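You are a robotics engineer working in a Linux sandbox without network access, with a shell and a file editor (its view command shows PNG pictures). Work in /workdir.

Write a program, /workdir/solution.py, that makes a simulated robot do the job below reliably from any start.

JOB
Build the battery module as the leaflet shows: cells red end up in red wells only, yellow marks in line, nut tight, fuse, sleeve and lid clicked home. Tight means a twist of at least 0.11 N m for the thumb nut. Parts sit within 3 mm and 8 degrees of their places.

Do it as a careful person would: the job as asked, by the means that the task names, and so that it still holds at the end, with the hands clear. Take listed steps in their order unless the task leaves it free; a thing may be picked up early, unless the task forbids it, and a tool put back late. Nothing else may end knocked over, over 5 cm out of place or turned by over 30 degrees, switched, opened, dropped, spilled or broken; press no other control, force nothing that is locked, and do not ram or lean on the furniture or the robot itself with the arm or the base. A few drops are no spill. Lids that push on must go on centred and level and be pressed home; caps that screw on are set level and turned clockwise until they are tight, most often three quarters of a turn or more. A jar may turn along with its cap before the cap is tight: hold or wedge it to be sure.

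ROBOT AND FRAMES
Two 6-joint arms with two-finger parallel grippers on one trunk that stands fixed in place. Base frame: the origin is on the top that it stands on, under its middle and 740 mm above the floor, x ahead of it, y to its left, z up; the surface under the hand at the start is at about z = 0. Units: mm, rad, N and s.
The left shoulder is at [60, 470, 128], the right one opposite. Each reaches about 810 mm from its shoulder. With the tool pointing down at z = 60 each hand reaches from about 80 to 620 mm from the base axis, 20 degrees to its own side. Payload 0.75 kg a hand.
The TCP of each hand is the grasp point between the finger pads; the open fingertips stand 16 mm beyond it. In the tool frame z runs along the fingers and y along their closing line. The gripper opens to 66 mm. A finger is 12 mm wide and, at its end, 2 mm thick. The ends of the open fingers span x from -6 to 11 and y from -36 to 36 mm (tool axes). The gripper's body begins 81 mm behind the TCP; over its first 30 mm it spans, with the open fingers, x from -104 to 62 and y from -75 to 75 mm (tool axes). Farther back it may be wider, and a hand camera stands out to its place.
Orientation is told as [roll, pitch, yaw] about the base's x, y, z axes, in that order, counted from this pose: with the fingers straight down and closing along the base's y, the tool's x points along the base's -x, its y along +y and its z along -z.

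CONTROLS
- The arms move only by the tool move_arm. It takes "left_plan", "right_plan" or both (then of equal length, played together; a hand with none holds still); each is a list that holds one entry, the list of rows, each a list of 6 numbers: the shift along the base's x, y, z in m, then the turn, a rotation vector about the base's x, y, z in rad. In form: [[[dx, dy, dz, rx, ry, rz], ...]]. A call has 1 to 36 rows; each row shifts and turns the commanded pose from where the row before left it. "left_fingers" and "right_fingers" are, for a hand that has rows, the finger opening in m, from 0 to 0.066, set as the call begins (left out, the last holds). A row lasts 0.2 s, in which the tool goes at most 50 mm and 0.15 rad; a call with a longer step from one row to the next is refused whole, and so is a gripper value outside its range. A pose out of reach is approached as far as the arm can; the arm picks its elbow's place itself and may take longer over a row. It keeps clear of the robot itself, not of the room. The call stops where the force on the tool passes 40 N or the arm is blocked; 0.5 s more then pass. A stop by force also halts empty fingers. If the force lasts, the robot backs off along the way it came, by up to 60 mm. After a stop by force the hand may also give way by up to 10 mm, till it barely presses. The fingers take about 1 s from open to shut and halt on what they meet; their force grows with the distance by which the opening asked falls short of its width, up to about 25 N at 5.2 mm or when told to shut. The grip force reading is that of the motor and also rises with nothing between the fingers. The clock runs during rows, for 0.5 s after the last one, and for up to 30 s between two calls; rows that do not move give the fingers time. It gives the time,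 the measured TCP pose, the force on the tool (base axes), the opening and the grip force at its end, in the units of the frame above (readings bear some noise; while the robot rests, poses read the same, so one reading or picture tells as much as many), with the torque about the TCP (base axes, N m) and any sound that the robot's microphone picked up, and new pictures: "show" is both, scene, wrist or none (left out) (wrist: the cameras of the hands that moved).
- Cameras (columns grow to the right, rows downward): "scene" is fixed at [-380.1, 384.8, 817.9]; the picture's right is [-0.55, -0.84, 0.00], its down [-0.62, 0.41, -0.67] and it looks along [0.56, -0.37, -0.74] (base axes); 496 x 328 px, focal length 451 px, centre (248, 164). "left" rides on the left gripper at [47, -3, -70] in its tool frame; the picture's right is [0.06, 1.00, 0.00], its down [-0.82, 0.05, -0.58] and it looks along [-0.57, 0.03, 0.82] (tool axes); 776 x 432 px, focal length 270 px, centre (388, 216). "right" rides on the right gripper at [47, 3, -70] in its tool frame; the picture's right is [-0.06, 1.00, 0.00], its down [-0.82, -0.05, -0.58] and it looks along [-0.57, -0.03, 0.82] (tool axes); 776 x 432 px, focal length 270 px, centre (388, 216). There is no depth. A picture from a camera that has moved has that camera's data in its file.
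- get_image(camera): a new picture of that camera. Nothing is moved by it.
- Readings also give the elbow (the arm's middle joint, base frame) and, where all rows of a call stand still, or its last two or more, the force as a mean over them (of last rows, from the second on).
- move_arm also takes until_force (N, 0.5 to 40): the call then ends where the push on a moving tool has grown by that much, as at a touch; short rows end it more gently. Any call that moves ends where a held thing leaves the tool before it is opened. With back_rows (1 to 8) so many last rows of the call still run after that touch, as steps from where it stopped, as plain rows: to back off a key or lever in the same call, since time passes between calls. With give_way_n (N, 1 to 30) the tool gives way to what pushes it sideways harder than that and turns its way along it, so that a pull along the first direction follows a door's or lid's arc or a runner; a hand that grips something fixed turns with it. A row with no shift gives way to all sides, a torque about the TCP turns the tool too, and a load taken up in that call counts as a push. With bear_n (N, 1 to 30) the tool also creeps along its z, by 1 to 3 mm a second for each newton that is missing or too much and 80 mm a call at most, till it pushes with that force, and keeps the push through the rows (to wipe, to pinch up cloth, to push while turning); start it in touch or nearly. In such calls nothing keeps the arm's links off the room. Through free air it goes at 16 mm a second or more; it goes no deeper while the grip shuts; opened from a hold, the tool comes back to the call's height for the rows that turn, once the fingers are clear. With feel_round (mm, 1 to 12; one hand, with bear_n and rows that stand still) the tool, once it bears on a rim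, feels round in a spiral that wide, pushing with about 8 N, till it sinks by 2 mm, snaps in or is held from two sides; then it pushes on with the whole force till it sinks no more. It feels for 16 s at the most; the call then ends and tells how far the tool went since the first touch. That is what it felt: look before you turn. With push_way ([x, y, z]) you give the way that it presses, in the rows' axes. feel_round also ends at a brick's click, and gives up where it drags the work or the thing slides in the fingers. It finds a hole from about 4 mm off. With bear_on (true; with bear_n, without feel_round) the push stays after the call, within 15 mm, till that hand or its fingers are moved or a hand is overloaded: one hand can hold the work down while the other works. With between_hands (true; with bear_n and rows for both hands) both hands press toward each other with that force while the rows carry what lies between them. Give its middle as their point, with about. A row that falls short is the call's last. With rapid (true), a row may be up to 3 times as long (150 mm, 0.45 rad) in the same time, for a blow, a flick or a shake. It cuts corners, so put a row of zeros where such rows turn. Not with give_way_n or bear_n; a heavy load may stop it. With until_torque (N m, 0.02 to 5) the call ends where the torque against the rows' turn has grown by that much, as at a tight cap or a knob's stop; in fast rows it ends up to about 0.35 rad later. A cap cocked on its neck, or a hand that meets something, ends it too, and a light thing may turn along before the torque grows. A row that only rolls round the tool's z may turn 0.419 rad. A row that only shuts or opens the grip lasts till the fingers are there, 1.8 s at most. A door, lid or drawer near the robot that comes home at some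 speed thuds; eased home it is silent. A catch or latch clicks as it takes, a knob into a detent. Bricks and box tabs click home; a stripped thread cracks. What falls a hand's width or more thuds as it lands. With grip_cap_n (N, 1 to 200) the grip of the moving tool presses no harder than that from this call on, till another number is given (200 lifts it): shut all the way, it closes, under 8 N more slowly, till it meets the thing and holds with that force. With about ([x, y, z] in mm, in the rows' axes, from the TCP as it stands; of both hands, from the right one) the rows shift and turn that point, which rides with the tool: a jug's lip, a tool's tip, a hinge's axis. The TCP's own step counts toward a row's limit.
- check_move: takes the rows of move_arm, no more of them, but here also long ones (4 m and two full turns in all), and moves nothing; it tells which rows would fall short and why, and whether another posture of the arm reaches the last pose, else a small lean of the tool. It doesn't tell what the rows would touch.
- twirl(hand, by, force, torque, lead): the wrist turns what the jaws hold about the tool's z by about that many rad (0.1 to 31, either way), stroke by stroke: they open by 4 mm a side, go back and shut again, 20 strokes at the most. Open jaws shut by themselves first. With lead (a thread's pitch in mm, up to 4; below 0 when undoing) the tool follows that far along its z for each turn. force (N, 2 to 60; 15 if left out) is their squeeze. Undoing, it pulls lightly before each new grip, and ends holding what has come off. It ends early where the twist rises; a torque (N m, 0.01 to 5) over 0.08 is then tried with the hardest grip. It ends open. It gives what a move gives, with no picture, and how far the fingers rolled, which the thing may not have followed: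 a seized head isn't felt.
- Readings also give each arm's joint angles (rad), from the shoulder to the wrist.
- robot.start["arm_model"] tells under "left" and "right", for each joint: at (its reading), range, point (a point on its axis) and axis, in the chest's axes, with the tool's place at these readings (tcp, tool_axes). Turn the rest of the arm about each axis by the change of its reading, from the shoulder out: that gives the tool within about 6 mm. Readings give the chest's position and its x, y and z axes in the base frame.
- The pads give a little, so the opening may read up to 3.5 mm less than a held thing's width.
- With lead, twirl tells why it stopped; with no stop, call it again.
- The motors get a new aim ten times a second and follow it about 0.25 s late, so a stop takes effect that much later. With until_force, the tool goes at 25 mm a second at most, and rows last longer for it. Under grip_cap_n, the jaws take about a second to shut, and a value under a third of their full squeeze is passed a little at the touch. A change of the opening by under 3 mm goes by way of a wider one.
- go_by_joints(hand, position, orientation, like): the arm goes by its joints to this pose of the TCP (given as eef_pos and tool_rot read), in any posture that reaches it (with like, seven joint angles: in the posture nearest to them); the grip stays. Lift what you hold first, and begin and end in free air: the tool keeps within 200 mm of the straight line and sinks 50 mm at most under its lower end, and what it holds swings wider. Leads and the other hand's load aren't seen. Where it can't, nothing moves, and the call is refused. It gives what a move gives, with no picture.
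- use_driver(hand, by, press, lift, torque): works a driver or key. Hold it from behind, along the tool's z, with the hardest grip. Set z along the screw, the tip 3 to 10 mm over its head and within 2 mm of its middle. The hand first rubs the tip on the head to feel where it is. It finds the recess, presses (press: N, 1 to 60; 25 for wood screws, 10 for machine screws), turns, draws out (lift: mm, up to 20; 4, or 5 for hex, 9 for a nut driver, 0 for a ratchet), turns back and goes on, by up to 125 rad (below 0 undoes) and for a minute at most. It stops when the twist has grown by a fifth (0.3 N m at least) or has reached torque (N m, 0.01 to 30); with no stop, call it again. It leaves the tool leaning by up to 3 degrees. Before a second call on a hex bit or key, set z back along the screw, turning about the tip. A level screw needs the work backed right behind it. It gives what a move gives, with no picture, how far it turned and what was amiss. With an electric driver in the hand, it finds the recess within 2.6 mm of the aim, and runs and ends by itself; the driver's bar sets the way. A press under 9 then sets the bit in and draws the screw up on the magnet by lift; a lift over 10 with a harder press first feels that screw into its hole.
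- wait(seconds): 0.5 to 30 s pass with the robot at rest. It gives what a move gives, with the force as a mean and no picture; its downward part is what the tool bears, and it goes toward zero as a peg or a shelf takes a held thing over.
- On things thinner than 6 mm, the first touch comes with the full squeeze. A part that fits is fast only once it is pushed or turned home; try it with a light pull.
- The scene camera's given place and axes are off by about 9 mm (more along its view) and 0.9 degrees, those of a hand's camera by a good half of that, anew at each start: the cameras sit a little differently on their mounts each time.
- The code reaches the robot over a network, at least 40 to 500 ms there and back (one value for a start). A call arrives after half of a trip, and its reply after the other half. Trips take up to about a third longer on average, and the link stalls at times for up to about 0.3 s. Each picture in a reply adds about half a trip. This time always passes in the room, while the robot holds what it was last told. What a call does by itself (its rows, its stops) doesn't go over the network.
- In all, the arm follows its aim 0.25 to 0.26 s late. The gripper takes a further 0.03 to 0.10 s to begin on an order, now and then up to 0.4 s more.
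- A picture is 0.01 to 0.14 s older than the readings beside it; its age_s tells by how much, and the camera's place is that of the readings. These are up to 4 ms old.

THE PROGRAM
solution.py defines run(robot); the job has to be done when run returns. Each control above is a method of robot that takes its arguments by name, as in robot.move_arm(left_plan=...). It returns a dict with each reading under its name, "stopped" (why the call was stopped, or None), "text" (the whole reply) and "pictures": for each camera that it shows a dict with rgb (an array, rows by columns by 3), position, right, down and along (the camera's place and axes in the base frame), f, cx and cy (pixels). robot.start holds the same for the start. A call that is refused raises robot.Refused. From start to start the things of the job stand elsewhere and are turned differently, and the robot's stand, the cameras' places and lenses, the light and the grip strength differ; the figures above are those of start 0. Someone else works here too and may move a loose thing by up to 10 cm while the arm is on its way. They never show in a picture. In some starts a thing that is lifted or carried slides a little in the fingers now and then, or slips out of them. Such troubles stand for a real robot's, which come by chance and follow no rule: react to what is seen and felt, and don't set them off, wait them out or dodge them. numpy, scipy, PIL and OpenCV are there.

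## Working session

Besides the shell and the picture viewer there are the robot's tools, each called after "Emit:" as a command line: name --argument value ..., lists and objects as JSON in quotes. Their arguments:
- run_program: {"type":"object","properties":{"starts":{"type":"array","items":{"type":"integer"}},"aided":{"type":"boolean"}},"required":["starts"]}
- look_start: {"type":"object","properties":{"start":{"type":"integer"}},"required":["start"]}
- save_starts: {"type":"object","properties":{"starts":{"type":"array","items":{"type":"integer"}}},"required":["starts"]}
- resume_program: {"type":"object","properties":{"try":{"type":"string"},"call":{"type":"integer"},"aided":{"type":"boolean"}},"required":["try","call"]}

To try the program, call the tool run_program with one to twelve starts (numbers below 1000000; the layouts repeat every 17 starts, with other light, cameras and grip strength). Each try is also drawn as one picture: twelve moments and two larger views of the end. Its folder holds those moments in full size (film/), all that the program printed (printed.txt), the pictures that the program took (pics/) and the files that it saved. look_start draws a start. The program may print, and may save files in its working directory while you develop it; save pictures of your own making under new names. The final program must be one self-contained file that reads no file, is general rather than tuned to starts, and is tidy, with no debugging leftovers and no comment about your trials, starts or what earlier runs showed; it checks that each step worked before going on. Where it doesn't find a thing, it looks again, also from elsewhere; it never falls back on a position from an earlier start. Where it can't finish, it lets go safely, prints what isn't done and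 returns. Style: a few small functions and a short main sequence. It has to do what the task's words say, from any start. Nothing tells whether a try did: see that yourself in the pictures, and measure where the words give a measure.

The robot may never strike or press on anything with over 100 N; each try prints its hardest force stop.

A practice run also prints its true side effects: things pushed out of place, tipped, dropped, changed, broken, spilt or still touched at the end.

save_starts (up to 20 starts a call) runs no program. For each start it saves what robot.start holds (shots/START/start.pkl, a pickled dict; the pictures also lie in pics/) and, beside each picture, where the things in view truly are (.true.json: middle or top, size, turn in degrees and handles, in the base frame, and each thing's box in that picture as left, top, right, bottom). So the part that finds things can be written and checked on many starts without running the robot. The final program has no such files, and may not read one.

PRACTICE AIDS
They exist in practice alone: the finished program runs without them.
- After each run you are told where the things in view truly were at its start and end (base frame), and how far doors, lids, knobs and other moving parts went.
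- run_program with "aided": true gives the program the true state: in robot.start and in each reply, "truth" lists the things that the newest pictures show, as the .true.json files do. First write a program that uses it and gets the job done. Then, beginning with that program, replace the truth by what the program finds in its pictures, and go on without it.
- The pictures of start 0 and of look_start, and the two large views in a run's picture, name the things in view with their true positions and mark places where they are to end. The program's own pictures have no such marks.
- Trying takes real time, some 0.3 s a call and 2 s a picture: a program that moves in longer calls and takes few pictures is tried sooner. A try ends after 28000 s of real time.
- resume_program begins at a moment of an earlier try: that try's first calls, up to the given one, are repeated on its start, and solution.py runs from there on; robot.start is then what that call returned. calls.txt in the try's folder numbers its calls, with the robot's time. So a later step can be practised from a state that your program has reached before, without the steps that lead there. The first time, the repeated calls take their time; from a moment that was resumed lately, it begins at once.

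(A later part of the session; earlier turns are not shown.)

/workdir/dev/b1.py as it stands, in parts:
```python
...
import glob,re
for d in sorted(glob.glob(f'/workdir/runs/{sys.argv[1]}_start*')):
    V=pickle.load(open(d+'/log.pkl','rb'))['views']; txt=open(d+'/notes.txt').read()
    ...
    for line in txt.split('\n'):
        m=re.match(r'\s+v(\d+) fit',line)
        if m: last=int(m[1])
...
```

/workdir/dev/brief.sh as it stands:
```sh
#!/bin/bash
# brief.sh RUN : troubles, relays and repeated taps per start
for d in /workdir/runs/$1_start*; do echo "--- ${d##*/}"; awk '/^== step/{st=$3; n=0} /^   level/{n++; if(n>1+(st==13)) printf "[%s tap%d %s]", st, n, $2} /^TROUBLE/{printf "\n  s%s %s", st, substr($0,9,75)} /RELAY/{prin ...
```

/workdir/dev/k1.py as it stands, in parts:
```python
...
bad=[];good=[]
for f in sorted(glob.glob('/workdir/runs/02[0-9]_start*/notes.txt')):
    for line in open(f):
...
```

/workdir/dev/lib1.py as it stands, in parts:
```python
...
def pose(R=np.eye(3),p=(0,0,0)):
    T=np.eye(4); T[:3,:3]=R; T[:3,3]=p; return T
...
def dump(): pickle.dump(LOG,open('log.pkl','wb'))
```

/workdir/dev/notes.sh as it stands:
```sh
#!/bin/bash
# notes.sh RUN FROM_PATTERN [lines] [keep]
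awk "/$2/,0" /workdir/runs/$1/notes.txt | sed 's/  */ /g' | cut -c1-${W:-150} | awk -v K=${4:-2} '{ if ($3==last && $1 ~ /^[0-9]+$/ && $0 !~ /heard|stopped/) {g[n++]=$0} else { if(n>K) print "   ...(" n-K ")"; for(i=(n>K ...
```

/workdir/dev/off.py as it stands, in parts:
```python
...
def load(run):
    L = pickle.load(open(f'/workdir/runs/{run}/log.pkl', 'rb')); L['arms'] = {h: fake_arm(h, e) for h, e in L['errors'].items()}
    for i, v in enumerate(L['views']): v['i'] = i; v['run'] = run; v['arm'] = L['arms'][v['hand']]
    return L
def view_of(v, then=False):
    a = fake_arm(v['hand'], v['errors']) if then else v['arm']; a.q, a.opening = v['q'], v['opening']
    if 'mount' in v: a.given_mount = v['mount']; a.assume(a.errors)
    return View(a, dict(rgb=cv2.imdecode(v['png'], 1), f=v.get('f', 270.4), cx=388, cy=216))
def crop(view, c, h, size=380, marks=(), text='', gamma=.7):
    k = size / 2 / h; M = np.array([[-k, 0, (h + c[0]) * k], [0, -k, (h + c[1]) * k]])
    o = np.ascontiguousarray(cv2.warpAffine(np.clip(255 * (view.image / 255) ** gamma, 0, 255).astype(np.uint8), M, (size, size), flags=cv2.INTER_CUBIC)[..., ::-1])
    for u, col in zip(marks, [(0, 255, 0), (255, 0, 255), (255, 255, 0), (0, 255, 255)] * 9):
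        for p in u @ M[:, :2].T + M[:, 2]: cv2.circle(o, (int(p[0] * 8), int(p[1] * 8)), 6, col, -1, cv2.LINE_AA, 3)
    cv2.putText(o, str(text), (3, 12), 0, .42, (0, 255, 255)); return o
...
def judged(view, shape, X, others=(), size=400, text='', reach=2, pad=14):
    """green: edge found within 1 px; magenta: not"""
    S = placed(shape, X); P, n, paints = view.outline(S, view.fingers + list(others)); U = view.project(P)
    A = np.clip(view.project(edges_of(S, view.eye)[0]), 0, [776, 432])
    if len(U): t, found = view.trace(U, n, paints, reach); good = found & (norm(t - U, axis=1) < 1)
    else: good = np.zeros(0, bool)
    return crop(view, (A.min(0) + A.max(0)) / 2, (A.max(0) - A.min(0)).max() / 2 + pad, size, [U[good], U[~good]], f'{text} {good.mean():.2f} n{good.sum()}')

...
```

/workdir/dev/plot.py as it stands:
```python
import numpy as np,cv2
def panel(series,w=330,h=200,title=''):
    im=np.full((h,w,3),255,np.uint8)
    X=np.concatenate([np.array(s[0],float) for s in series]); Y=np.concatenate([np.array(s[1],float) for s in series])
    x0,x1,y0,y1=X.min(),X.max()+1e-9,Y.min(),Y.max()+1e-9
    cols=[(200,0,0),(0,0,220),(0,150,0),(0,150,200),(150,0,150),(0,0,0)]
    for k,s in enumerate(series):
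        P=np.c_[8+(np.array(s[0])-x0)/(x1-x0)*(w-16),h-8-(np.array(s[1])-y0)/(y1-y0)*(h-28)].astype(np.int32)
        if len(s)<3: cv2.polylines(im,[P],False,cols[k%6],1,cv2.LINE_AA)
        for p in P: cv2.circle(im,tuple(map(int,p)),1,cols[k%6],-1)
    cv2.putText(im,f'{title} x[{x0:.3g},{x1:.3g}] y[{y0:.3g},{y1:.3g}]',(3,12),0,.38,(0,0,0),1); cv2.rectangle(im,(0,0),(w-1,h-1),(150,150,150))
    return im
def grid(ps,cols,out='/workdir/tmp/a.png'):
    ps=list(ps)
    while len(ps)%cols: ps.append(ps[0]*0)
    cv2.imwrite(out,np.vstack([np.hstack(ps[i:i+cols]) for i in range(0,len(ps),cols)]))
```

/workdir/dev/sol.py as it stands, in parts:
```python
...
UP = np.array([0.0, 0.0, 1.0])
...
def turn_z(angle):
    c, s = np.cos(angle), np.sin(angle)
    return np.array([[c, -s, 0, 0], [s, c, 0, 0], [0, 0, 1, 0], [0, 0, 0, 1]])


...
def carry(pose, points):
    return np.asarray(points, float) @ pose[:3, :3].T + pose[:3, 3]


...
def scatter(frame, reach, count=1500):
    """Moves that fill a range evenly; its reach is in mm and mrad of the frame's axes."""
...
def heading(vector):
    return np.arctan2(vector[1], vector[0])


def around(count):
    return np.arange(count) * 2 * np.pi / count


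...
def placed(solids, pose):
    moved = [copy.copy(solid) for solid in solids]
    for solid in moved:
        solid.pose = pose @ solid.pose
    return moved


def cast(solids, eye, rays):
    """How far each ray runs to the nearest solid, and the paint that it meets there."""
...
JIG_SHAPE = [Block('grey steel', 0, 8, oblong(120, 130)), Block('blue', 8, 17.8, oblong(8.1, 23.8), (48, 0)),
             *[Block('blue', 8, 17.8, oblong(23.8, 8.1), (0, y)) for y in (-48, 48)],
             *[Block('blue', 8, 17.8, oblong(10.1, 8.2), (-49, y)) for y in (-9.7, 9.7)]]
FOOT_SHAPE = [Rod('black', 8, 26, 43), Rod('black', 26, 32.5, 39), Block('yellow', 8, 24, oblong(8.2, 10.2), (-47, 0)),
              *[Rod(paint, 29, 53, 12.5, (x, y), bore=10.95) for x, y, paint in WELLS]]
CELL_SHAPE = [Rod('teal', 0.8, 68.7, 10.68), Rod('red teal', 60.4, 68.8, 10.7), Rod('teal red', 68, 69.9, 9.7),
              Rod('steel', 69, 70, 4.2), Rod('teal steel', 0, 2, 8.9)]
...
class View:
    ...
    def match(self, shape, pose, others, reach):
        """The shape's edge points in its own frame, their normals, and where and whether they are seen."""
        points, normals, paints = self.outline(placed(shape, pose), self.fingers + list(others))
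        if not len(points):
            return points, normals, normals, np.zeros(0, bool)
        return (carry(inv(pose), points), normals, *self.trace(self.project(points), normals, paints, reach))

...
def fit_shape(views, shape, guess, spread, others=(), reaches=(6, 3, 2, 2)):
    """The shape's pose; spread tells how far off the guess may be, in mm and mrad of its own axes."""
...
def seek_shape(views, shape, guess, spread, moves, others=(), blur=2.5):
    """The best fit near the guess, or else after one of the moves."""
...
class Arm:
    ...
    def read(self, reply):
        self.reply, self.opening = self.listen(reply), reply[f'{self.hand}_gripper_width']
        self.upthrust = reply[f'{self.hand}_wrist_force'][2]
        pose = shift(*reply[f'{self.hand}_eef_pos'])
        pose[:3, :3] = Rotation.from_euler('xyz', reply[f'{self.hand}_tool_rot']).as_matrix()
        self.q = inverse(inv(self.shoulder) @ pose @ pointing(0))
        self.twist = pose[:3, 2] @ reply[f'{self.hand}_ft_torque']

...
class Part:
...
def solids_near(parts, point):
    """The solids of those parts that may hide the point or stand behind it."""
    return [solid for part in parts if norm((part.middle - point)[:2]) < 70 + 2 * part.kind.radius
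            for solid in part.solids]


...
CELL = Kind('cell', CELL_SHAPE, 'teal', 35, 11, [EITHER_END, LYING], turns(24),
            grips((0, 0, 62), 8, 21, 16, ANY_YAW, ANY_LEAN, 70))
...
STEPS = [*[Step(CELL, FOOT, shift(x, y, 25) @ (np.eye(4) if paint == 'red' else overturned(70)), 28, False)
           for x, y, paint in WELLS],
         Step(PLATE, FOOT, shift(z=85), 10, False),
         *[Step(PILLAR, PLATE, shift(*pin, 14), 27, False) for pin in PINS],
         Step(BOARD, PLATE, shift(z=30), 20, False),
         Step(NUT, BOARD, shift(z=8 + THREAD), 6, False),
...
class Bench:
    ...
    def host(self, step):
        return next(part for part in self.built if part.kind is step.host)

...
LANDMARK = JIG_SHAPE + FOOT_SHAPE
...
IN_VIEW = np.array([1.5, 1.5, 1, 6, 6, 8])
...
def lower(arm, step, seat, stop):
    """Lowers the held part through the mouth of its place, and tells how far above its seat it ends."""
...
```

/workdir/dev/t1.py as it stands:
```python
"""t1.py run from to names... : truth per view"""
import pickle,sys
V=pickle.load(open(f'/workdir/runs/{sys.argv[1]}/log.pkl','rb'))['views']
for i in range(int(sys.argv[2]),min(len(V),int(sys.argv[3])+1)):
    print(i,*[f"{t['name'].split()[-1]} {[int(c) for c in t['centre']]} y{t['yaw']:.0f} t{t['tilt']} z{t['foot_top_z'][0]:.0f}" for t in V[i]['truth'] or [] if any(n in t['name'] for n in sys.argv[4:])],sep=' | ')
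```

```bash
cd /workdir/dev && ./brief.sh 025 9
```

```text
--- 025_start18

  s0 71 stopped in row 11 (left hand): the held thing left the tool; the command
  s7 348 the link plate is not where it was
  s9 RELAY 419 7.8 pillar
  s9 430 the pillar is not in the fingers
  s9 RELAY 430 7.9 pillar
  s9 457 the pillar is not where it was
  s9 RELAY 457 8.6 pillar[10 tap2 0.7]
  s11 RELAY 562 4.3 thumb
--- 025_start19

  s8 RELAY 320 7.3 pillar
  s8 338 right hand out of reach, approached as far as the arm can
  s8 RELAY 351 8.2 pillar[8 tap2 14.0][8 tap3 14.5][8 tap4 19.0][8 tap5 0.7]
  s11 RELAY 556 4.7 thumb
  s11 675 stopped in row 34 (left hand): the torque grew by the amount asked; the
  s11 684 stopped in row 4 (left hand): the torque grew by the amount asked; the [14 tap2 6.0][14 tap3 8.1][14 tap4 1.4]
--- 025_start20
[10 tap2 1.0]
  s11 566 stopped in row 29 (right hand): the torque grew by the amount asked; th
  s12 RELAY 574 6.0 fuse
--- 025_start22

  s3 165 stopped in row 9 (right hand): the held thing left the tool; the comman
  s3 180 stopped in row 7 (left hand): the arm was blocked (hand on something ou
  s3 RELAY 211 7.3 cell[9 tap2 28.1][9 tap3 -1.3]
  s11 602 stopped in row 32 (right hand): the torque grew by the amount asked; th
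--- 025_start23
[2 tap2 -0.2][3 tap2 33.7][3 tap3 6.8][3 tap4 7.8][3 tap5 10.1][3 tap6 8.8][3 tap7 2.9]
  s3 279 the cell does not stay at its place
  s3 RELAY 327 7.6 cell[3 tap8 33.1]
--- 025_start24
[6 tap2 22.4][10 tap2 20.8][10 tap3 20.0][10 tap4 7.9][10 tap5 8.0][10 tap6 19.8][10 tap7 0.4]
  s11 633 stopped in row 28 (right hand): the torque grew by the amount asked; th[12 tap2 4.0][12 tap3 9.1][12 tap4 6.8][12 tap5 8.6][12 tap6 6.4][12 tap7 5.3][12 tap8 8.6][12 tap9 7.3][12 tap10 5.5]
  s12 771 the fuse does not go home[12 tap11 -1.3]
--- 025_start27
[3 tap2 27.7][3 tap3 28.6][3 tap4 28.2][3 tap5 27.8][3 tap6 27.9][3 tap7 28.2][3 tap8 27.8][3 tap9 28.1][3 tap10 0.0][5 tap2 11.0]
  s11 672 stopped in row 31 (right hand): the torque grew by the amount asked; th
  s12 RELAY 680 5.2 fuse[12 tap2 7.1][12 tap3 7.9][12 tap4 5.9][12 tap5 5.7][12 tap6 23.1][12 tap7 22.3][12 tap8 10.3][12 tap9 -1.0][13 tap3 109.4][13 tap4 74.8][13 tap5 102.7][13 tap6 108.4][13 tap7 103.6][13 tap8 105.9][13 tap9 103.1][13 tap10 104.4]
  s13 881 the sleeve does not go home[13 tap11 102.7][13 tap12 108.4][13 tap13 102.3][13 tap14 103.9][13 tap15 105.8][13 tap16 103.3][13 tap17 104.3][13 tap18 104.0][13 tap19 108.8][13 tap20 105.7]
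  s13 952 the sleeve does not go home[13 tap21 107.5][13 tap22 107.4][13 tap23 110.5][13 tap24 105.7][13 tap25 103.2]
--- 025_start28
[8 tap2 -0.5]
  s11 537 stopped in row 30 (right hand): the torque grew by the amount asked; th
  s12 RELAY 545 0.0 sleeve
--- 025_start29
[6 tap2 28.6][6 tap3 28.4][6 tap4 28.3][6 tap5 26.7][6 tap6 28.8][6 tap7 28.0][6 tap8 27.5][6 tap9 28.4][6 tap10 27.9]
  s6 401 the cell does not go home
  s6 410 left hand out of reach, approached as far as the arm can
  s6 412 stopped in row 16 (left hand): the arm was blocked (hand on something o
  s6 414 stopped in row 16 (left hand): the arm was blocked (forearm on somethin
  s6 416 stopped in row 16 (left hand): the arm was blocked (forearm on somethin
  s6 418 stopped in row 17 (left hand): the arm was blocked (hand on something o
  s6 420 stopped in row 16 (left hand): the arm was blocked (hand on something o
  s6 422 stopped in row 14 (left hand): the arm was blocked (forearm on somethin
--- 025_start30

  s3 RELAY 166 12.0 cell
  s3 RELAY 190 6.7 cell[3 tap2 -0.0]
  s6 332 the cell is not where it was
  s6 RELAY 377 11.0 cell
  s6 RELAY 400 8.8 cell
  s6 RELAY 424 8.5 cell
  s6 RELAY 447 8.5 cell
  s6 449 the cell is not where it was
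--- 025_start31

  s9 RELAY 356 7.2 pillar
  s9 358 the pillar is not where it was
  s11 RELAY 430 5.7 thumb
  s11 433 the thumb nut is not where it was
  s11 RELAY 433 3.8 thumb
  s11 435 the thumb nut is not where it was
  s11 RELAY 435 5.8 thumb
  s11 437 the thumb nut is not where it was
--- 025_start32
[5 tap2 16.0]
  s9 RELAY 360 9.6 pillar
  s9 362 the pillar is not where it was[10 tap2 20.3][10 tap3 20.2][10 tap4 0.4]
  s11 RELAY 471 1.2 sleeve
  s11 495 no thumb nut can be taken
  s11 RELAY 542 15.0 thumb
  s11 552 the thumb nut is not in the fingers
  s11 RELAY 552 15.4 thumb
  s11 554 the thumb nut is not where it was
```

```bash
cd /workdir/dev && cat > b2.py <<'EOF'
"""b2.py run step NAME truthname hostNAME: taps with est vs true (part - host) at the last view before each tap"""
from off import *
import re
d='/workdir/runs/'+sys.argv[1]; st=int(sys.argv[2]); name,tn,host=sys.argv[3:6]
V=pickle.load(open(d+'/log.pkl','rb'))['views']; txt=open(d+'/notes.txt').read()
txt=txt.split(f'== step {st} ')[1].split('== step')[0]; last=None; n=0
for line in txt.split('\n'):
    m=re.match(r'\s+v(\d+) fit',line)
    if m: last=int(m[1])
    if line.startswith('PLAN'): print(line)
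    if line.startswith('   level') and n<int((sys.argv+[12])[6]):
        n+=1; v=V[last]; F={f[0]:f for f in v['fits']}; B,P=F[name][2],F[host][2]; k=getattr(sol,name); mid=carry(B,k.middle*UP)
        T=v['truth'] or []; tb=min([t for t in T if tn in t['name']],key=lambda t:norm(t['centre']-mid),default=None)
        tp=next((t for t in T if {'FOOT':'foot','BOARD':'control'}.get(host,host.lower()) in t['name']),None)
        tr=(np.r_[np.subtract(tb['centre'],tp['centre'])[:2]-[4*(host=='FOOT'),0],tb['centre'][2]],'y',tb['yaw'],'t',tb['tilt'],'host',tp['centre'],tp['yaw'],tp['tilt']) if tb and tp else (tb and (tb['centre'],tb['yaw'],tb['tilt']),)
        print(f' v{last} c{v["call"]}',line[9:].replace('offset','o').replace('error','e'),'| est',np.r_[(mid-P[:3,3])[:2],mid[2]],'y',round(np.degrees(heading(B[:,0]))-90),'t',np.degrees(B[:2,2]*np.sign(B[2,2])),f"{F[name][3]:.2f} {F[host][3]:.2f}",'| true',*tr)
EOF
(python b2.py 025_start27 3 CELL "battery" FOOT; python b2.py 025_start29 6 CELL battery FOOT 5;  python b2.py 025_start23 3 CELL battery FOOT) | sed 's/  */ /g'
```

```text
PLAN 169 2.4 1s left cell build [121. 330. 67. -0. -15. 65.] [282. -22. 94. 0. -15. -89.]
 v56 c193 27.7 o [0 0] miss [-0.1 -1.8] e 0.0 | est [ 0.3 -23.8 93.9] y -255 t [-0.8 1.3] 0.65 0.38 | true [ 1. -21. 94.] y 179.0 t 1 host [281.0, 0.0, 31.0] -90.0 0
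 v58 c205 27.7 o [0 0] miss [-0.1 -2.7] e -0.3 | est [ -0.6 -25.3 93.9] y -254 t [-1.1 -0.2] 0.62 0.42 | true [ 0. -23. 94.] y -180.0 t 3 host [281.0, 0.0, 31.0] -89.0 0
 v60 c218 28.6 o [0.5 0. ] miss [-0. -1.4] e -0.7 | est [ 1.6 -25.2 91. ] y -253 t [-1. 0.4] 0.68 0.32 | true [ 2. -22. 91.] y -179.0 t 2 host [281.0, 0.0, 31.0] -90.0 0
 v62 c230 28.2 o [-0.5 0.4] miss [ 0.1 -0.9] e -0.1 | est [ 1.8 -24.8 93.4] y -252 t [-1.2 1.4] 0.66 0.30 | true [ 2. -22. 93.] y -178.0 t 1 host [281.0, 0.0, 31.0] -90.0 0
 v64 c243 27.8 o [ 0.1 -0.8] miss [-0.3 -1.3] e 0.2 | est [ 0.1 -26. 93.5] y -254 t [-0.7 1.1] 0.66 0.35 | true [ 1. -23. 93.] y -179.0 t 1 host [281.0, 0.0, 31.0] -90.0 0
 v66 c255 27.9 o [0.6 0.7] miss [-0.5 -1.5] e -0.0 | est [ 1.8 -24.6 93.4] y -254 t [-0.9 0.5] 0.64 0.35 | true [ 3. -22. 93.] y 180.0 t 2 host [281.0, 0.0, 31.0] -90.0 0
 v68 c265 28.2 o [-1.1 -0.2] miss [-0.2 -0.7] e -0.1 | est [ -0. -24.7 94.4] y -253 t [-0.6 3.1] 0.65 0.33 | true [ 1. -22. 94.] y -179.0 t 1 host [281.0, 0.0, 31.0] -90.0 0
 v70 c281 27.8 o [ 1. -0.7] miss [-0.3 -0.7] e 0.2 | est [ 1.3 -26.1 94.2] y -253 t [-0.7 0.2] 0.67 0.31 | true [ 2. -23. 94.] y -179.0 t 2 host [281.0, 0.0, 31.0] -90.0 0
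 v72 c290 28.1 o [-0.4 1.3] miss [-0. -0.1] e 0.0 | est [ 0.9 -23.5 93.8] y -256 t [-0.6 1.3] 0.66 0.40 | true [ 1. -21. 93.] y 178.0 t 1 host [281.0, 0.0, 31.0] -90.0 0
 v74 c304 0.0 o [-0.7 -1.3] miss [ 0.5 -1.6] e 0.1 | est [ -0. -24.6 94.2] y -256 t [-0.6 3. ] 0.62 0.31 | true [ 0. -22. 94.] y 178.0 t 1 host [281.0, 0.0, 31.0] -90.0 0
PLAN 272 8.6 1s left cell build [317. 194. 78. -0. -15. -32.] [307. -58. 94. 0. -15. -60.]
 v78 c290 27.1 o [0 0] miss [-0.5 -1.1] e 0.0 | est [ 21.5 -10. 92.2] y -118 t [ 0.3 -0.5] 0.90 0.38 | true [ 23. -11. 92.] y -111.0 t 180 host [281.0, -50.0, 31.0] -90.0 0
 v81 c302 28.6 o [0 0] miss [-0.1 -0.4] e -0.9 | est [ 21.6 -10.4 93.2] y -116 t [-0. -0.3] 0.84 0.36 | true [ 24. -12. 93.] y -109.0 t 180 host [281.0, -50.0, 31.0] -90.0 0
 v83 c315 28.4 o [0.5 0. ] miss [-0. -0.9] e -0.3 | est [21.6 -8.6 92.5] y -117 t [-0.1 -0.3] 0.82 0.41 | true [ 24. -10. 93.] y -109.0 t 180 host [281.0, -50.0, 31.0] -90.0 0
 v85 c325 28.3 o [-0.5 0.4] miss [0.1 0.2] e 0.1 | est [ 21.3 -10.3 92.4] y -118 t [ 0.4 -0.9] 0.86 0.44 | true [ 24. -12. 92.] y -111.0 t 179 host [281.0, -50.0, 31.0] -90.0 0
 v87 c332 26.7 o [ 0.1 -0.8] miss [-0.1 -0.4] e 0.4 | est [ 22.4 -12.4 94.8] y -117 t [-0.4 0.6] 0.80 0.32 | true [ 25. -14. 95.] y -110.0 t 179 host [281.0, -50.0, 31.0] -90.0 0
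PLAN 183 1.2 1s right cell build [389. -33. 70. -0. -15. -4.] [283. -29. 95. -0. -15. 74.]
 v58 c201 47.0 o [0 0] miss [ 1.2 -2.6] e 0.0 | est [ 2.1 -23.4 109.1] y -1 t [ -2.3 -11.9] 0.22 0.70 | true [ 1. -28. 124.] y -149.0 t 25 host [281.0, 0.0, 30.0] -90.0 0
 v60 c204 33.7 o [0 0] miss [ 1.2 -6.5] e 0.0 | est [ 0.8 -30.2 95. ] y -1 t [1.2 1.9] 0.07 0.26 | true [ 0. -35. 115.] y -156.0 t 55 host [282.0, 2.0, 34.0] -90.0 4
 v64 c211 6.8 o [0.5 0. ] miss [ 3.8 -10.9] e 0.0 | est [ 0.2 -31.1 71.8] y -1 t [3.8 9.8] 0.08 0.24 | true [ 0. -35. 102.] y -155.0 t 54 host [280.0, 3.0, 36.0] -90.0 8
 v68 c225 7.8 o [-0.5 0.4] miss [ 7. -10.7] e 0.0 | est [ -1.5 -38.5 75. ] y 0 t [ 4.1 11.6] 0.07 0.30 | true [ -2. -35. 101.] y -156.0 t 55 host [279.0, 2.0, 36.0] -90.0 8
 v72 c239 10.1 o [ 0.1 -0.8] miss [-2.3 -6.9] e 0.0 | est [ -3.5 -30.4 79.8] y -1 t [1.1 3. ] 0.06 0.09 | true [ -7. -34. 100.] y -158.0 t 56 host [282.0, 3.0, 37.0] -88.0 10
 v76 c252 8.8 o [0.6 0.7] miss [-3.1 -8. ] e 0.0 | est [ -4.5 -30.6 80.8] y -2 t [1.3 2.6] 0.06 0.13 | true [ -7. -33. 101.] y -159.0 t 57 host [282.0, 3.0, 38.0] -88.0 10
 v80 c266 2.9 o [-1.1 -0.2] miss [-1.2 -7.2] e 0.0 | est [ -6.1 -33.2 77.5] y 0 t [1.5 3.4] 0.05 0.10 | true [ -8. -35. 99.] y -160.0 t 60 host [282.0, 3.0, 37.0] -87.0 9
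PLAN 327 7.6 6s right cell RELAY [ 272. -127. 21. -21. 44. -91.] [ 258. -162. 68. 0. -45. 180.]
PLAN 400 0.3 1s right cell build [ 252. -159. 70. 0. -0. 63.] [281. -25. 95. -0. 0. 104.]
 v137 c419 33.1 o [0 0] miss [ 1.2 -0.7] e 0.0 | est [ -0. -24. 94.4] y -61 t [ 0.2 -0.2] 0.67 0.18 | true [ -3. -19. 93.] y -147.0 t 1 host [282.0, 0.0, 35.0] -87.0 5
```

```bash
cd /workdir/dev && cat > show2.py <<'EOF'
"""show2.py size run:view:NAME ... : logged fits with judged edge points, with the other parts as screens"""
from off import *
KINDS={k.name:k for k in vars(sol).values() if isinstance(k,Kind)}
P=[]
for a in sys.argv[2:]:
    r,i,name=a.split(':'); v=load(r)['views'][int(i)]; view=view_of(v,True)
    if name=='-': P.append(crop(view,(388,216),388,int(sys.argv[1]),text=i)); continue
    X=[f for f in v['fits'] if f[0]==name][-1][2]; k=getattr(sol,name)
    parts=[Part(KINDS[n],p) for n,p in v['parts']]; me=min((p for p in parts if p.kind is k),key=lambda p:norm(p.pose[:3,3]-X[:3,3]))
    P.append(judged(view,k.shape,X,solids_near([p for p in parts if p is not me],X[:3,3]),text=i,size=int(sys.argv[1])))
grid(P,min(4,len(P)))
EOF
python show2.py 400 025_start27:56:FOOT 025_start29:78:FOOT 025_start23:57:CELL; grep -h "v5[456] fit" ../runs/025_start27/notes.txt | sed 's/  */ /g'; grep -h "v7[678] fit" ../runs/025_start29/notes.txt | sed 's/  */ /g';  grep -h "v5[3-8] fit CELL" ../runs/025_start23/notes.txt | sed 's/  */ /g'
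```

```text
 v54 fit CELL 0.64 n63 [ 279.4 -23.1 82.9 1.2 -0.4 -164.4] d [ 0.6 2.4 -0.6 25. -5. 0. ]
 v54 fit JIG 0.87 n39 [282.6 3.2 0.1 -0. -0.1 -0.1] d [-0.2 1.7 0.1 -0.5 -0.9 -1.9]
 v54 fit FOOT 0.35 n18 [282.6 4.2 0.2 -0. -0.2 0.6] d [ 0.4 0.8 -0. -0.1 -0.1 -4.3]
 v55 fit CELL 0.59 n57 [ 281. -20.7 78.1 1. 0.2 -164.9] d [ 0.1 0.8 -0.3 3.7 0.3 -0. ]
 v55 fit JIG 0.78 n45 [282.3 3.2 0.1 -0.1 -0. -0.1] d [-0.5 1.7 0.1 -1.1 -0.6 -1.5]
 v55 fit FOOT 0.39 n24 [281.9 4.3 0.2 -0. -0.2 1.3] d [-0.4 0. -0. 0.1 -0.2 12.5]
 v56 fit CELL 0.65 n58 [ 282.6 -20.7 58.9 1.5 0.4 -165. ] d [-0. 0.1 0.1 5.4 -0.3 0. ]
 v56 fit JIG 0.83 n45 [282.3 3.3 0.1 -0.1 -0.1 -0.1] d [-0.5 1.8 0.1 -1.1 -1.3 -1.4]
 v56 fit FOOT 0.38 n27 [281.9 4. 0.1 -0. -0.2 0.9] d [-0. -0.4 -0. 0. -0. -6.2]
 v76 fit CELL 0.72 n54 [ 307.5 -59.1 147.4 -180. -0.4 -30.6] d [-0.1 -0.1 -0.1 -3. 10.6 0. ]
 v76 fit JIG 0.80 n16 [286.7 -46.7 -0.2 0. -0. -0.1] d [-0.5 1.5 -0.2 0.2 -0.1 -0.5]
 v76 fit FOOT 0.45 n10 [287.7 -48. -0.4 -0.1 -0.1 2.6] d [ 0.7 -0.9 -0. 0.1 -0.1 49.8]
 v77 fit CELL 0.82 n54 [309. -59.4 141.2 179.9 -0.2 -27.8] d [-0. -0. -0. 0.1 -0.2 0. ]
 v77 fit JIG 0.75 n12 [286.6 -47.1 -0.3 0. -0. -0.1] d [-0.7 1.1 -0.3 0.2 -0.4 -0.9]
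 v77 fit FOOT 0.45 n9 [287.5 -48. -0.5 -0.1 -0.1 1.9] d [ -0.1 0.4 -0. -0.1 -0. -12.1]
 v78 fit CELL 0.90 n45 [ 309.1 -58.3 127.2 -179.7 0.5 -27.8] d [-0. -0. -0. 2.9 -5. 0. ]
 v78 fit JIG 0.71 n10 [286.4 -47.3 -0.3 0. 0. -0.1] d [-0.8 0.9 -0.3 0.3 0.1 -0.3]
 v78 fit FOOT 0.38 n10 [287.4 -48. -0.4 -0.1 -0.1 2. ] d [ 0. 0.2 -0. -0. 0. 1.2]
 v53 fit CELL 0.89 n48 [388.9 -33. -0.3 0.1 0.1 11.1] d [-2.2 0.5 -0.2 5.4 3.5 0. ]
 v53 fit CELL 0.00 n0 [ 389.1 -33. 69.7 -179.9 0.1 11.1] d [ 0. 0. 0. -0. 0. -0.]
 v54 fit CELL 0.94 n68 [388.9 -33.2 -0.4 0.2 0.2 11.1] d [ 0. -0.2 -0.1 2.1 1.8 0. ]
 v55 fit CELL 0.88 n89 [387.9 -34. 28.6 -0.5 0.8 10.6] d [-0. 0.1 0.6 4.2 -5.2 0. ]
 v56 fit CELL 0.81 n73 [286.3 -22.7 95.3 0. -0.3 89.1] d [-1.8 1.1 3.4 15.3 19.9 -0.2]
 v57 fit CELL 0.22 n20 [286.9 -22.4 77. -1.8 -9.7 89.1] d [ 8.6 -1.9 4.5 -31.8 -165.9 2.4]
 v58 fit CELL 0.22 n20 [287.6 -20.3 74.9 -2.2 -12.1 89.3] d [ 11.3 -2.5 2.8 -39.1 -209. 3.3]
```

View /workdir/tmp/a.png

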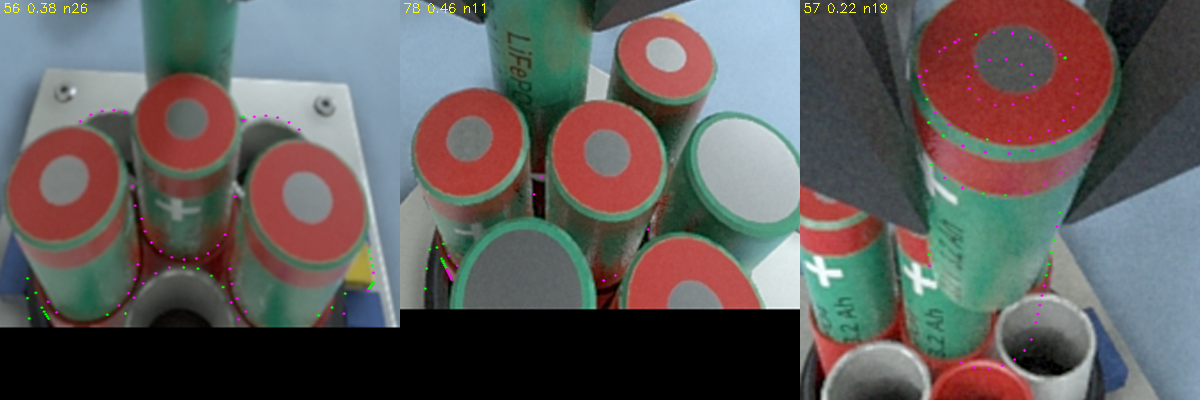

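```bash
cd /workdir/dev && cat >> off.py <<'EOF'

KINDS={k.name:k for k in vars(sol).values() if isinstance(k,Kind)}
def taps(run, steps):
    """the last view before each first taps of the steps"""
    import re
    txt=open(f'/workdir/runs/{run}/notes.txt').read(); out=[]; st=None
    for line in txt.split('\n'):
        m=re.match(r'\s+v(\d+) fit',line)
        if m: last=int(m[1])
        if line.startswith('== step'): st=int(line.split()[2]); n=0
        if line.startswith('   level'):
            n+=1
            if st in steps and n<=1: out.append((st,last,float(line.split()[1])))
    return out
EOF
cat > m1.py <<'EOF'
from off import *
import glob
rows=[]
for d in sorted(glob.glob(f'/workdir/runs/{sys.argv[1]}_start*')):
    run=d.split('/')[-1]; L=load(run); jig=L['states'][0]['jig']
    for st,i,level in taps(run,range(7)):
        v=L['views'][i]; view=view_of(v,True); F={f[0]:f for f in v['fits']}; parts=[Part(KINDS[n],p) for n,p in v['parts']]
        cell=Part(CELL,F['CELL'][2]); T=v['truth']; tb=min([t for t in T if 'battery' in t['name']],key=lambda t:norm(t['centre']-cell.middle)); tp=next((t for t in T if 'foot' in t['name']),None)
        if not tp or F['CELL'][3]<.4 or norm(tb['centre']-cell.middle)>20: continue
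        true=np.subtract(tb['centre'],tp['centre'])[:2]-[4,0]
        cells=[s for k in range(st) for s in placed(CELL_SHAPE,STEPS[k].place)]
        alts=[F['FOOT'][2],jig]
        f=seek_shape([view],LANDMARK+cells,jig,IN_VIEW,scatter(jig,2*IN_VIEW*[1,1,0,0,0,1],300),cell.solids); alts.append(f.pose)
        g=fit_shape([view],FOOT_SHAPE+cells,f.pose,np.array([.7,.7,.15,2,2,15]),cell.solids+placed(JIG_SHAPE,f.pose)); alts.append(g.pose)
        h=fit_shape([view],FOOT_SHAPE+cells,f.pose,IN_VIEW,cell.solids+placed(JIG_SHAPE,f.pose)); alts.append(h.pose)
        way=view.camera[:2,2]/norm(view.camera[:2,2]); R=np.array([way,[-way[1],way[0]]])
        mouth=carry(jig@STEPS[st].place,[0,0,0]);mouth[2]=53
        hid=(cast(placed(cells,jig),view.eye,np.array([mouth+12*turn_z(a)[:3,0] for a in around(12)])-view.eye)[0]<1).mean() if cells else 0
        rows.append((run,st,level,hid,[R@((cell.middle-A[:3,3])[:2]-true) for A in alts],F['FOOT'][3],f.share,g.share))
pickle.dump(rows,open(f'/workdir/tmp/m1_{sys.argv[1]}.pkl','wb'))
EOF
python m1.py 024 & python m1.py 025; wait; cat > m2.py <<'EOF'
from off import *
rows=sum([pickle.load(open(f'/workdir/tmp/m1_{r}.pkl','rb')) for r in ('024','025')],[])
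np.set_printoptions(precision=2)
E=np.array([r[4] for r in rows]); H=np.array([r[3] for r in rows]); Lv=np.array([r[2] for r in rows])
for name,m in (('open',H<.3),('hid',H>=.3)):
    print(name,m.sum(),'blocked',(Lv[m]>24).sum())
    for k in range(E.shape[1]): print(' ',k,'mean',E[m,k].mean(0),'sd',E[m,k].std(0),'max',np.abs(E[m,k]).max(0))
for r,e in zip(rows,E):
    if np.abs(e[[0,2,3]]).max()>1.9: print(r[0],r[1],r[2],round(r[3],1),e.round(1).tolist(),np.round(r[5:],2))
EOF
python m2.py
```

```text
open 102 blocked 8
  0 mean [-0.57 -0.22] sd [0.56 0.52] max [1.99 1.48]
  1 mean [-1.63 -0.19] sd [0.64 0.67] max [3.87 2.17]
  2 mean [-0.54 -0.26] sd [0.51 0.42] max [2.37 1.16]
  3 mean [-0.56 -0.23] sd [0.54 0.46] max [1.95 1.31]
  4 mean [-0.59 -0.25] sd [0.58 0.49] max [2.09 1.38]
hid 62 blocked 3
  0 mean [-0.02 -0.31] sd [0.81 0.56] max [2.76 1.8 ]
  1 mean [-1.25 -0.31] sd [0.73 0.65] max [2.76 1.76]
  2 mean [ 0.08 -0.35] sd [0.72 0.5 ] max [2.48 1.42]
  3 mean [ 0.11 -0.34] sd [0.75 0.52] max [2.54 1.43]
  4 mean [ 0.13 -0.34] sd [0.82 0.55] max [2.81 1.63]
024_start19 2 -0.9 0.0 [[-2.0, 0.2], [-2.5, 0.2], [-1.6, 0.1], [-1.8, 0.1], [-1.8, 0.1]] [0.58 0.79 0.61]
025_start24 6 28.9 0.9 [[1.6, 0.1], [0.8, 0.7], [2.1, 0.7], [2.0, 0.7], [1.9, 0.7]] [0.33 0.61 0.61]
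025_start27 3 27.7 1.0 [[2.8, -0.9], [0.3, -1.7], [2.5, -1.2], [2.5, -1.2], [2.8, -1.2]] [0.38 0.53 0.5 ]
025_start28 2 0.5 0.0 [[-1.5, 0.7], [-3.9, 0.1], [-2.4, -0.2], [-1.9, 0.3], [-1.6, 0.5]] [0.65 0.56 0.59]
025_start32 5 27.0 0.2 [[-2.0, 0.7], [-2.4, 0.8], [-1.6, 0.8], [-1.7, 0.8], [-2.1, 0.6]] [0.48 0.6  0.51]
```

```bash
cd /workdir/dev && W=300 ./notes.sh 025_start29 "TROUBLE 401" 22 2 | grep -v "^TROUBLE 4[1-9]" | cut -c1-290
```

```text
TROUBLE 401 the cell does not go home
 402 l grip [310.1 -63.1 121.2 -0.1 -17.5 -56.2] F [ 5.1 -10.4 7.1] w 19.6 
 403 l travel [416. 3.6 387.7 172.4 34.6 21. ] F [-1. 1.6 0.4] w 19.6 
 404 l travel [344.5 44.4 309.6 151.5 20.9 23.2] F [ 8.2 -12.6 -2.5] w 19.6 
 v98 fit CELL 0.84 n71 [346.2 44.7 308.5 -25.7 -8.5 3.6] d [ 0.4 0.3 0.2 15.4 -19.8 0. ]
 406 l put_down [339.9 46.3 304.7 149.6 20. 21.3] F [ 2.4 -3.2 -1.6] w 19.6 
 407 l put_down [338.2 45.3 306.3 149.7 20.3 21.6] F [ 7.8 -13.5 -1.4] w 19.6 
 408 l glide [340.1 44. 309. 149.4 20.3 21. ] F [-10.5 17.6 0.5] w 19.6 
 409 l glide [340.3 47.4 317.6 148. 20.2 20.6] F [-13.6 25.5 5.5] w 19.6 
 410 l glide [340.4 47.5 317.7 148. 20.2 20.6] F [-11.4 20.1 5.5] w 19.6 {'left hand out of reach, approached as far as the arm can': 'row 1 (row 1: joint 2 at its end (1 is at the shoulder); short by 4.0 mm and 0.0 rad)'}
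 411 l grip [340.4 47.5 317.8 148. 20.2 20.6] F [-11.4 19.4 5.6] w 19.6 
 412 l travel [ 353.8 25.9 212.6 -170.2 18.7 31.2] F [-1.5 2.5 -0.4] w 19.6 {'stopped': 'stopped in row 16 (left hand): the arm was blocked (hand on something outside); the commanded pose is now the measured one', 'hardest press of base, trunk or arm so far': '46 N', 'stopped in row 16 (le
 413 l grip [ 353.4 26.4 212.8 -170.4 18.5 31.1] F [-1. 1.6 -0.3] w 19.6 {'hardest press of base, trunk or arm so far': '46 N'}
 414 l travel [ 352.8 29.5 211.1 -171.5 19.5 30. ] F [-1.2 3.2 0.4] w 19.6 {'stopped': 'stopped in row 16 (left hand): the arm was blocked (forearm on something outside); the commanded pose is now the measured one', 'hardest press of base, trunk or arm so far': '46 N', 'stopped in row 16 (
 415 l grip [ 353.3 30.4 210.7 -171.3 19.7 30.5] F [-1.3 3.1 0.4] w 19.6 {'hardest press of base, trunk or arm so far': '46 N'}
 416 l travel [ 354.4 29.5 209.9 -170.7 19.9 31.1] F [ 0.5 0.8 -0.8] w 19.6 {'stopped': 'stopped in row 16 (left hand): the arm was blocked (forearm on something outside); the commanded pose is now the measured one', 'hardest press of base, trunk or arm so far': '46 N', 'stopped in row 16 
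 417 l grip [ 354.6 29.9 209.7 -170.6 20.1 31.4] F [-0.5 -0.3 0.3] w 19.6 {'hardest press of base, trunk or arm so far': '46 N'}
 418 l travel [ 353.4 31. 211.3 -171.6 19.8 30.8] F [-1.6 2.4 0.2] w 19.6 {'stopped': 'stopped in row 17 (left hand): the arm was blocked (hand on something outside); the commanded pose is now the measured one', 'hardest press of base, trunk or arm so far': '54 N', 'stopped in row 17 (left
```

```bash
cd /workdir/dev && (python b2.py 025_start27 12 FUSE fuse BOARD; python b2.py 025_start24 12 FUSE fuse BOARD 5; for r in 025_start22 025_start18 025_start19 025_start20 025_start28 025_start30; do python b2.py $r 12 FUSE fuse BOARD 5 | grep -v RELAY; done) | sed 's/  */ /g'
```

```text
PLAN 680 5.2 2s right fuse RELAY [ 120. -338. 26. 0. 30. 95.] [ 166. -200. 27. -0. 30. 60.]
PLAN 702 0.5 0s right fuse build [ 164. -203. 30. -1. 0. 151.] [280. -29. 151. -0. -0. 90.]
 v143 c720 5.2 o [0 0] miss [0.2 0.4] e 0.0 | est [ -1.6 -29.9 147.3] y -91 t [0. 0.9] 0.74 0.66 | true [ -2. -29. 146.] y -91.0 t 1 host [283.0, -3.0, 123.0] -92.0 0
 v146 c732 7.1 o [0 0] miss [0.2 0. ] e -1.8 | est [ -1.9 -27.2 146.1] y -95 t [1.7 0.6] 0.57 0.59 | true [ -2. -27. 146.] y -94.0 t 1 host [281.0, -6.0, 123.0] -94.0 1
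 v148 c742 7.9 o [0.5 0. ] miss [0.7 0.6] e -1.6 | est [ -0.2 -27.5 145.5] y -92 t [-0.3 -0.3] 0.56 0.63 | true [ 0. -28. 146.] y -93.0 t 2 host [281.0, -6.0, 123.0] -93.0 1
 v151 c754 5.9 o [-0.5 0.4] miss [-0. 0.] e -0.7 | est [ -1.3 -27.6 146.8] y -91 t [0.4 0.3] 0.59 0.61 | true [ -1. -28. 147.] y -91.0 t 1 host [281.0, -6.0, 123.0] -92.0 1
 v153 c764 5.7 o [ 0.1 -0.8] miss [-0. 0.3] e -1.8 | est [ -0.9 -26.9 146.5] y -92 t [-0.2 -1.3] 0.57 0.61 | true [ -1. -27. 147.] y -92.0 t 2 host [281.0, -7.0, 123.0] -92.0 1
 v155 c776 23.1 o [0.6 0.7] miss [1.9 1. ] e -3.1 | est [ 1.4 -23.8 155.3] y -93 t [-2. -1.3] 0.57 0.03 | true [ 4. -14. 155.] y -93.0 t 2 host [278.0, -16.0, 123.0] -88.0 1
 v157 c781 22.3 o [-1.1 -0.2] miss [ 0.6 -1.4] e -3.1 | est [ -0.6 -26.1 154.6] y -90 t [ 0.1 -0.3] 0.65 0.16 | true [ 2. -18. 154.] y -92.0 t 1 host [278.0, -15.0, 123.0] -88.0 1
 v159 c788 10.3 o [ 1. -0.7] miss [0. 0.1] e -3.1 | est [ 0.3 -26.7 145.8] y -91 t [-1. 0.1] 0.60 0.04 | true [ 5. -19. 145.] y -92.0 t 2 host [276.0, -14.0, 123.0] -93.0 1
 v163 c802 -1.0 o [-0.4 1.3] miss [-0. -0.1] e 0.1 | est [ -2.4 -26.8 147.6] y -94 t [-0.4 0.4] 0.60 0.64 | true [ -3. -26. 147.] y -94.0 t 1 host [276.0, -14.0, 123.0] -93.0 1
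PLAN 648 3.2 0s right fuse build [ 224. -463. 35. -0. 15. 5.] [ 290. -124. 151. -0. 15. 91.]
 v132 c666 5.3 o [0 0] miss [-0.1 -0.3] e 0.0 | est [ 0.7 -28.5 148.8] y -89 t [0.3 2. ] 0.79 0.75 | true [ 1. -28. 148.] y -89.0 t 0 host [288.0, -100.0, 123.0] -90.0 0
 v134 c676 4.0 o [0 0] miss [-0.3 -0.3] e -1.7 | est [ 2.6 -27. 147.7] y -89 t [ 0.7 -2.7] 0.54 0.65 | true [ 3. -27. 147.] y -89.0 t 3 host [287.0, -100.0, 122.0] -90.0 0
 v137 c691 9.1 o [0.5 0. ] miss [-0.4 -1.3] e -4.7 | est [ 0.9 -28.3 144.4] y -89 t [-0.5 -3.7] 0.53 0.59 | true [ 1. -27. 144.] y -89.0 t 5 host [289.0, -99.0, 124.0] -89.0 4
 v139 c700 6.8 o [-0.5 0.4] miss [ 0.4 -0.9] e -2.6 | est [ 1.1 -27.3 146.3] y -88 t [-0.3 -1.1] 0.49 0.52 | true [ 0. -26. 146.] y -88.0 t 3 host [289.0, -98.0, 126.0] -88.0 6
 v141 c710 8.6 o [ 0.1 -0.8] miss [-0.1 -0.2] e -2.8 | est [ 1.1 -28. 145.5] y -90 t [-0.4 -0.7] 0.58 0.08 | true [ 4. -25. 145.] y -90.0 t 3 host [285.0, -100.0, 122.0] -90.0 0
PLAN 787 2.7 0s right fuse build [195. -6. 28. 0. 14. 60.] [ 288. -129. 152. 0. 15. -89.]
PLAN 610 0.4 0s right fuse build [ 385. -126. 22. 0. 0. 31.] [ 245. -176. 152. 0. -0. 91.]
 v148 c628 -0.4 o [0 0] miss [0.2 0.5] e 0.0 | est [ -0.1 -26.6 148.1] y 88 t [ 0.3 -0.7] 0.72 0.91 | true [ 0. -27. 148.] y -91.0 t 1 host [234.0, -149.0, 122.0] -91.0 0
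PLAN 717 1.4 0s left fuse build [174. -92. 28. 1. -15. -31.] [287. 30. 152. 0. -15. -90.]
 v166 c734 0.3 o [0 0] miss [-0.2 -0.7] e 0.0 | est [ -0.6 -26.2 149.6] y 86 t [0.9 1.5] 0.60 0.82 | true [ -1. -25. 150.] y 87.0 t 2 host [285.0, 51.0, 122.0] -92.0 0
PLAN 692 1.1 0s right fuse build [ 367. -300. 30. -1. -15. 16.] [294. 23. 152. -0. -15. 90.]
 v141 c710 -1.4 o [0 0] miss [0.2 0.3] e 0.0 | est [ 0.3 -26.1 147.5] y -91 t [0.4 0.4] 0.66 0.91 | true [ 0. -27. 147.] y -91.0 t 0 host [286.0, 49.0, 122.0] -91.0 0
PLAN 600 0.5 0s right fuse build [147. 68. 28. 1. 0. 180.] [238. -27. 152. -0. 0. 90.]
 v124 c619 -0.4 o [0 0] miss [0.1 0.4] e 0.0 | est [ -2.1 -28.8 147.7] y -92 t [-0.9 0.3] 0.82 0.91 | true [ -3. -29. 147.] y 89.0 t 1 host [236.0, -1.0, 122.0] -91.0 0
PLAN 566 0.3 0s right fuse build [ 314. -178. 28. -1. 0. 51.] [278. -76. 152. 0. -0. 89.]
 v124 c584 2.6 o [0 0] miss [ 0.6 -0.1] e 0.0 | est [ -2.4 -27. 148.4] y 88 t [-0.2 0.6] 0.75 0.92 | true [ -2. -28. 148.] y 88.0 t 0 host [283.0, -49.0, 122.0] -92.0 0
PLAN 911 5.2 0s right fuse build [ 242. -168. 26. -0. -30. 9.] [237. -33. 151. -0. -30. 93.]
 v194 c930 -0.9 o [0 0] miss [1.2 2.3] e 0.0 | est [ 0.5 -26.1 149.4] y -90 t [-0.8 -2.9] 0.82 0.83 | true [ 1. -28. 149.] y -91.0 t 4 host [234.0, -1.0, 122.0] -90.0 0
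```

```bash
cd /workdir/dev && W=120 ./notes.sh 025_start27 "^  721 " 9 9 | grep -v " fit "; W=120 ./notes.sh 025_start27 "^  765 " 14 9 | grep -v " fit [FJ]"; W=120 ./notes.sh 025_start24 "^  677 " 14 9 | grep -v " fit [FJ]"; python t1.py 025_start27 142 156 control | tr '\n' ' ' | sed 's/| board//g'
```

```text
 721 r glide [278.1 -32.8 157.7 -0.5 -0.9 89.2] F [ -5. -11.8 -1.9] w 12.8 
 722 r glide [278. -31.3 157.4 -0.7 -1.2 89.2] F [3.7 6.1 3.4] w 12.8 
 723 r glide [278.1 -31.3 155.7 -0.7 -1.3 89.1] F [2.3 7.3 5.5] w 12.8 
 724 r glide [278.4 -30.9 155.2 -0.8 -1.4 89.1] F [2.6 7.9 6.9] w 12.8 
 725 r glide [278.1 -31.4 153.9 -0.9 -1.6 89.2] F [ 4.3 10.3 8.3] w 12.8 
 level 5.2 offset [0 0] miss [0.2 0.4] error 0.0
 726 r line_up [277.8 -32.8 164. -0.9 -1.6 88.4] F [ 0.2 0.8 -6.3] w 12.8 
 765 r glide [276.4 -34.9 160.1 -1.2 -2.2 88.1] F [ 5.2 12.7 3.5] w 12.8 
 766 r glide [275.9 -35.9 157.2 -1.2 -2.3 88.1] F [ 6.5 14.8 3.2] w 12.8 
 767 r glide [276.1 -35.9 156.6 -1.2 -2.4 88. ] F [ 6.6 14.3 3. ] w 12.8 
 768 r glide [276.1 -36.1 155.6 -1.3 -2.6 88. ] F [ 5.8 13.7 4.6] w 12.8 
 769 r glide [276.1 -36.4 155.2 -1.4 -2.7 88.1] F [ 4.6 12.5 4.4] w 12.8 
 770 r glide [276.1 -36.1 154.8 -1.6 -3.1 88.1] F [ 4.6 10.8 7.3] w 12.8 
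 771 r glide [276.2 -36. 153.8 -1.6 -3.3 88. ] F [4.8 9.6 8.6] w 12.8 
 level 5.7 offset [ 0.1 -0.8] miss [-0. 0.3] error -1.8
 772 r line_up [275.5 -36.9 172.3 -1.6 -1.2 87. ] F [ -5. -13.8 -4.5] w 12.8 
 v154 fit BOARD 0.16 n31 [274.8 -11.7 115.7 0.1 -0.2 -0.7] d [-2.4 -3.7 0. 0.1 0. 22.4]
 774 r glide [276.9 -33.6 169.7 -1.6 -1.2 86.9] F [ -5.7 -11.2 -2. ] w 12.8 
 775 r glide [278. -31.5 169.6 -2. -1.9 86.8] F [ 4.9 9. 11.1] w 12.8 
 677 r glide [ 289.1 -124.7 159.8 -1.3 12.8 90.8] F [ 6.5 10.2 2.3] w 12.9 
 678 r glide [ 289.4 -124.7 157.9 -1.4 12.8 90.9] F [ 4.5 10.3 1.9] w 12.9 
 679 r glide [ 289.7 -125.5 156.3 -1.4 12.7 91.1] F [ 5.5 11.4 4.2] w 12.9 
 680 r glide [ 289.5 -125.5 155.5 -1.6 12.4 91. ] F [4.1 9.6 6.5] w 12.9 
 681 r glide [ 289.9 -125.7 154.2 -1.7 12.3 91.1] F [3.3 7.2 8.6] w 12.9 
 682 r glide [ 289.9 -125.7 153.2 -2. 11.9 91.1] F [ 3.1 7.5 11.7] w 12.9 
 level 4.0 offset [0 0] miss [-0.3 -0.3] error -1.7
 683 r line_up [ 290.2 -126. 172. -2.3 15.6 90.5] F [ -5.3 -11. -4.1] w 12.9 
 v135 fit BOARD 0.26 n28 [287.3 -99.6 116. 0.1 0. 1.8] d [-2.5 -0.7 0. -0. -0. 22.4]
 685 r line_up [ 289.9 -123.2 172.9 -2.5 11.2 91. ] F [ 6. 12. 1.5] w 12.9 
142  [283, -3, 123] y-92 t0 z115 143  [283, -3, 123] y-92 t0 z115 144  [282, -5, 130] y-92 t6 z118 145  [281, -6, 123] y-93 t1 z115 146  [281, -6, 123] y-94 t1 z115 147  [281, -6, 123] y-92 t1 z115 148  [281, -6, 123] y-93 t1 z115 149  [282, -6, 123] y-92 t1 z115 150  [282, -6, 123] y-92 t1 z115 151  [281, -6, 123] y-92 t1 z115 152  [281, -7, 123] y-92 t1 z115 153  [281, -7, 123] y-92 t1 z115 154  [277, -17, 123] y-88 t1 z115 155  [278, -16, 123] y-88 t1 z115 156  [278, -16, 123] y-88 t1 z115 
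```

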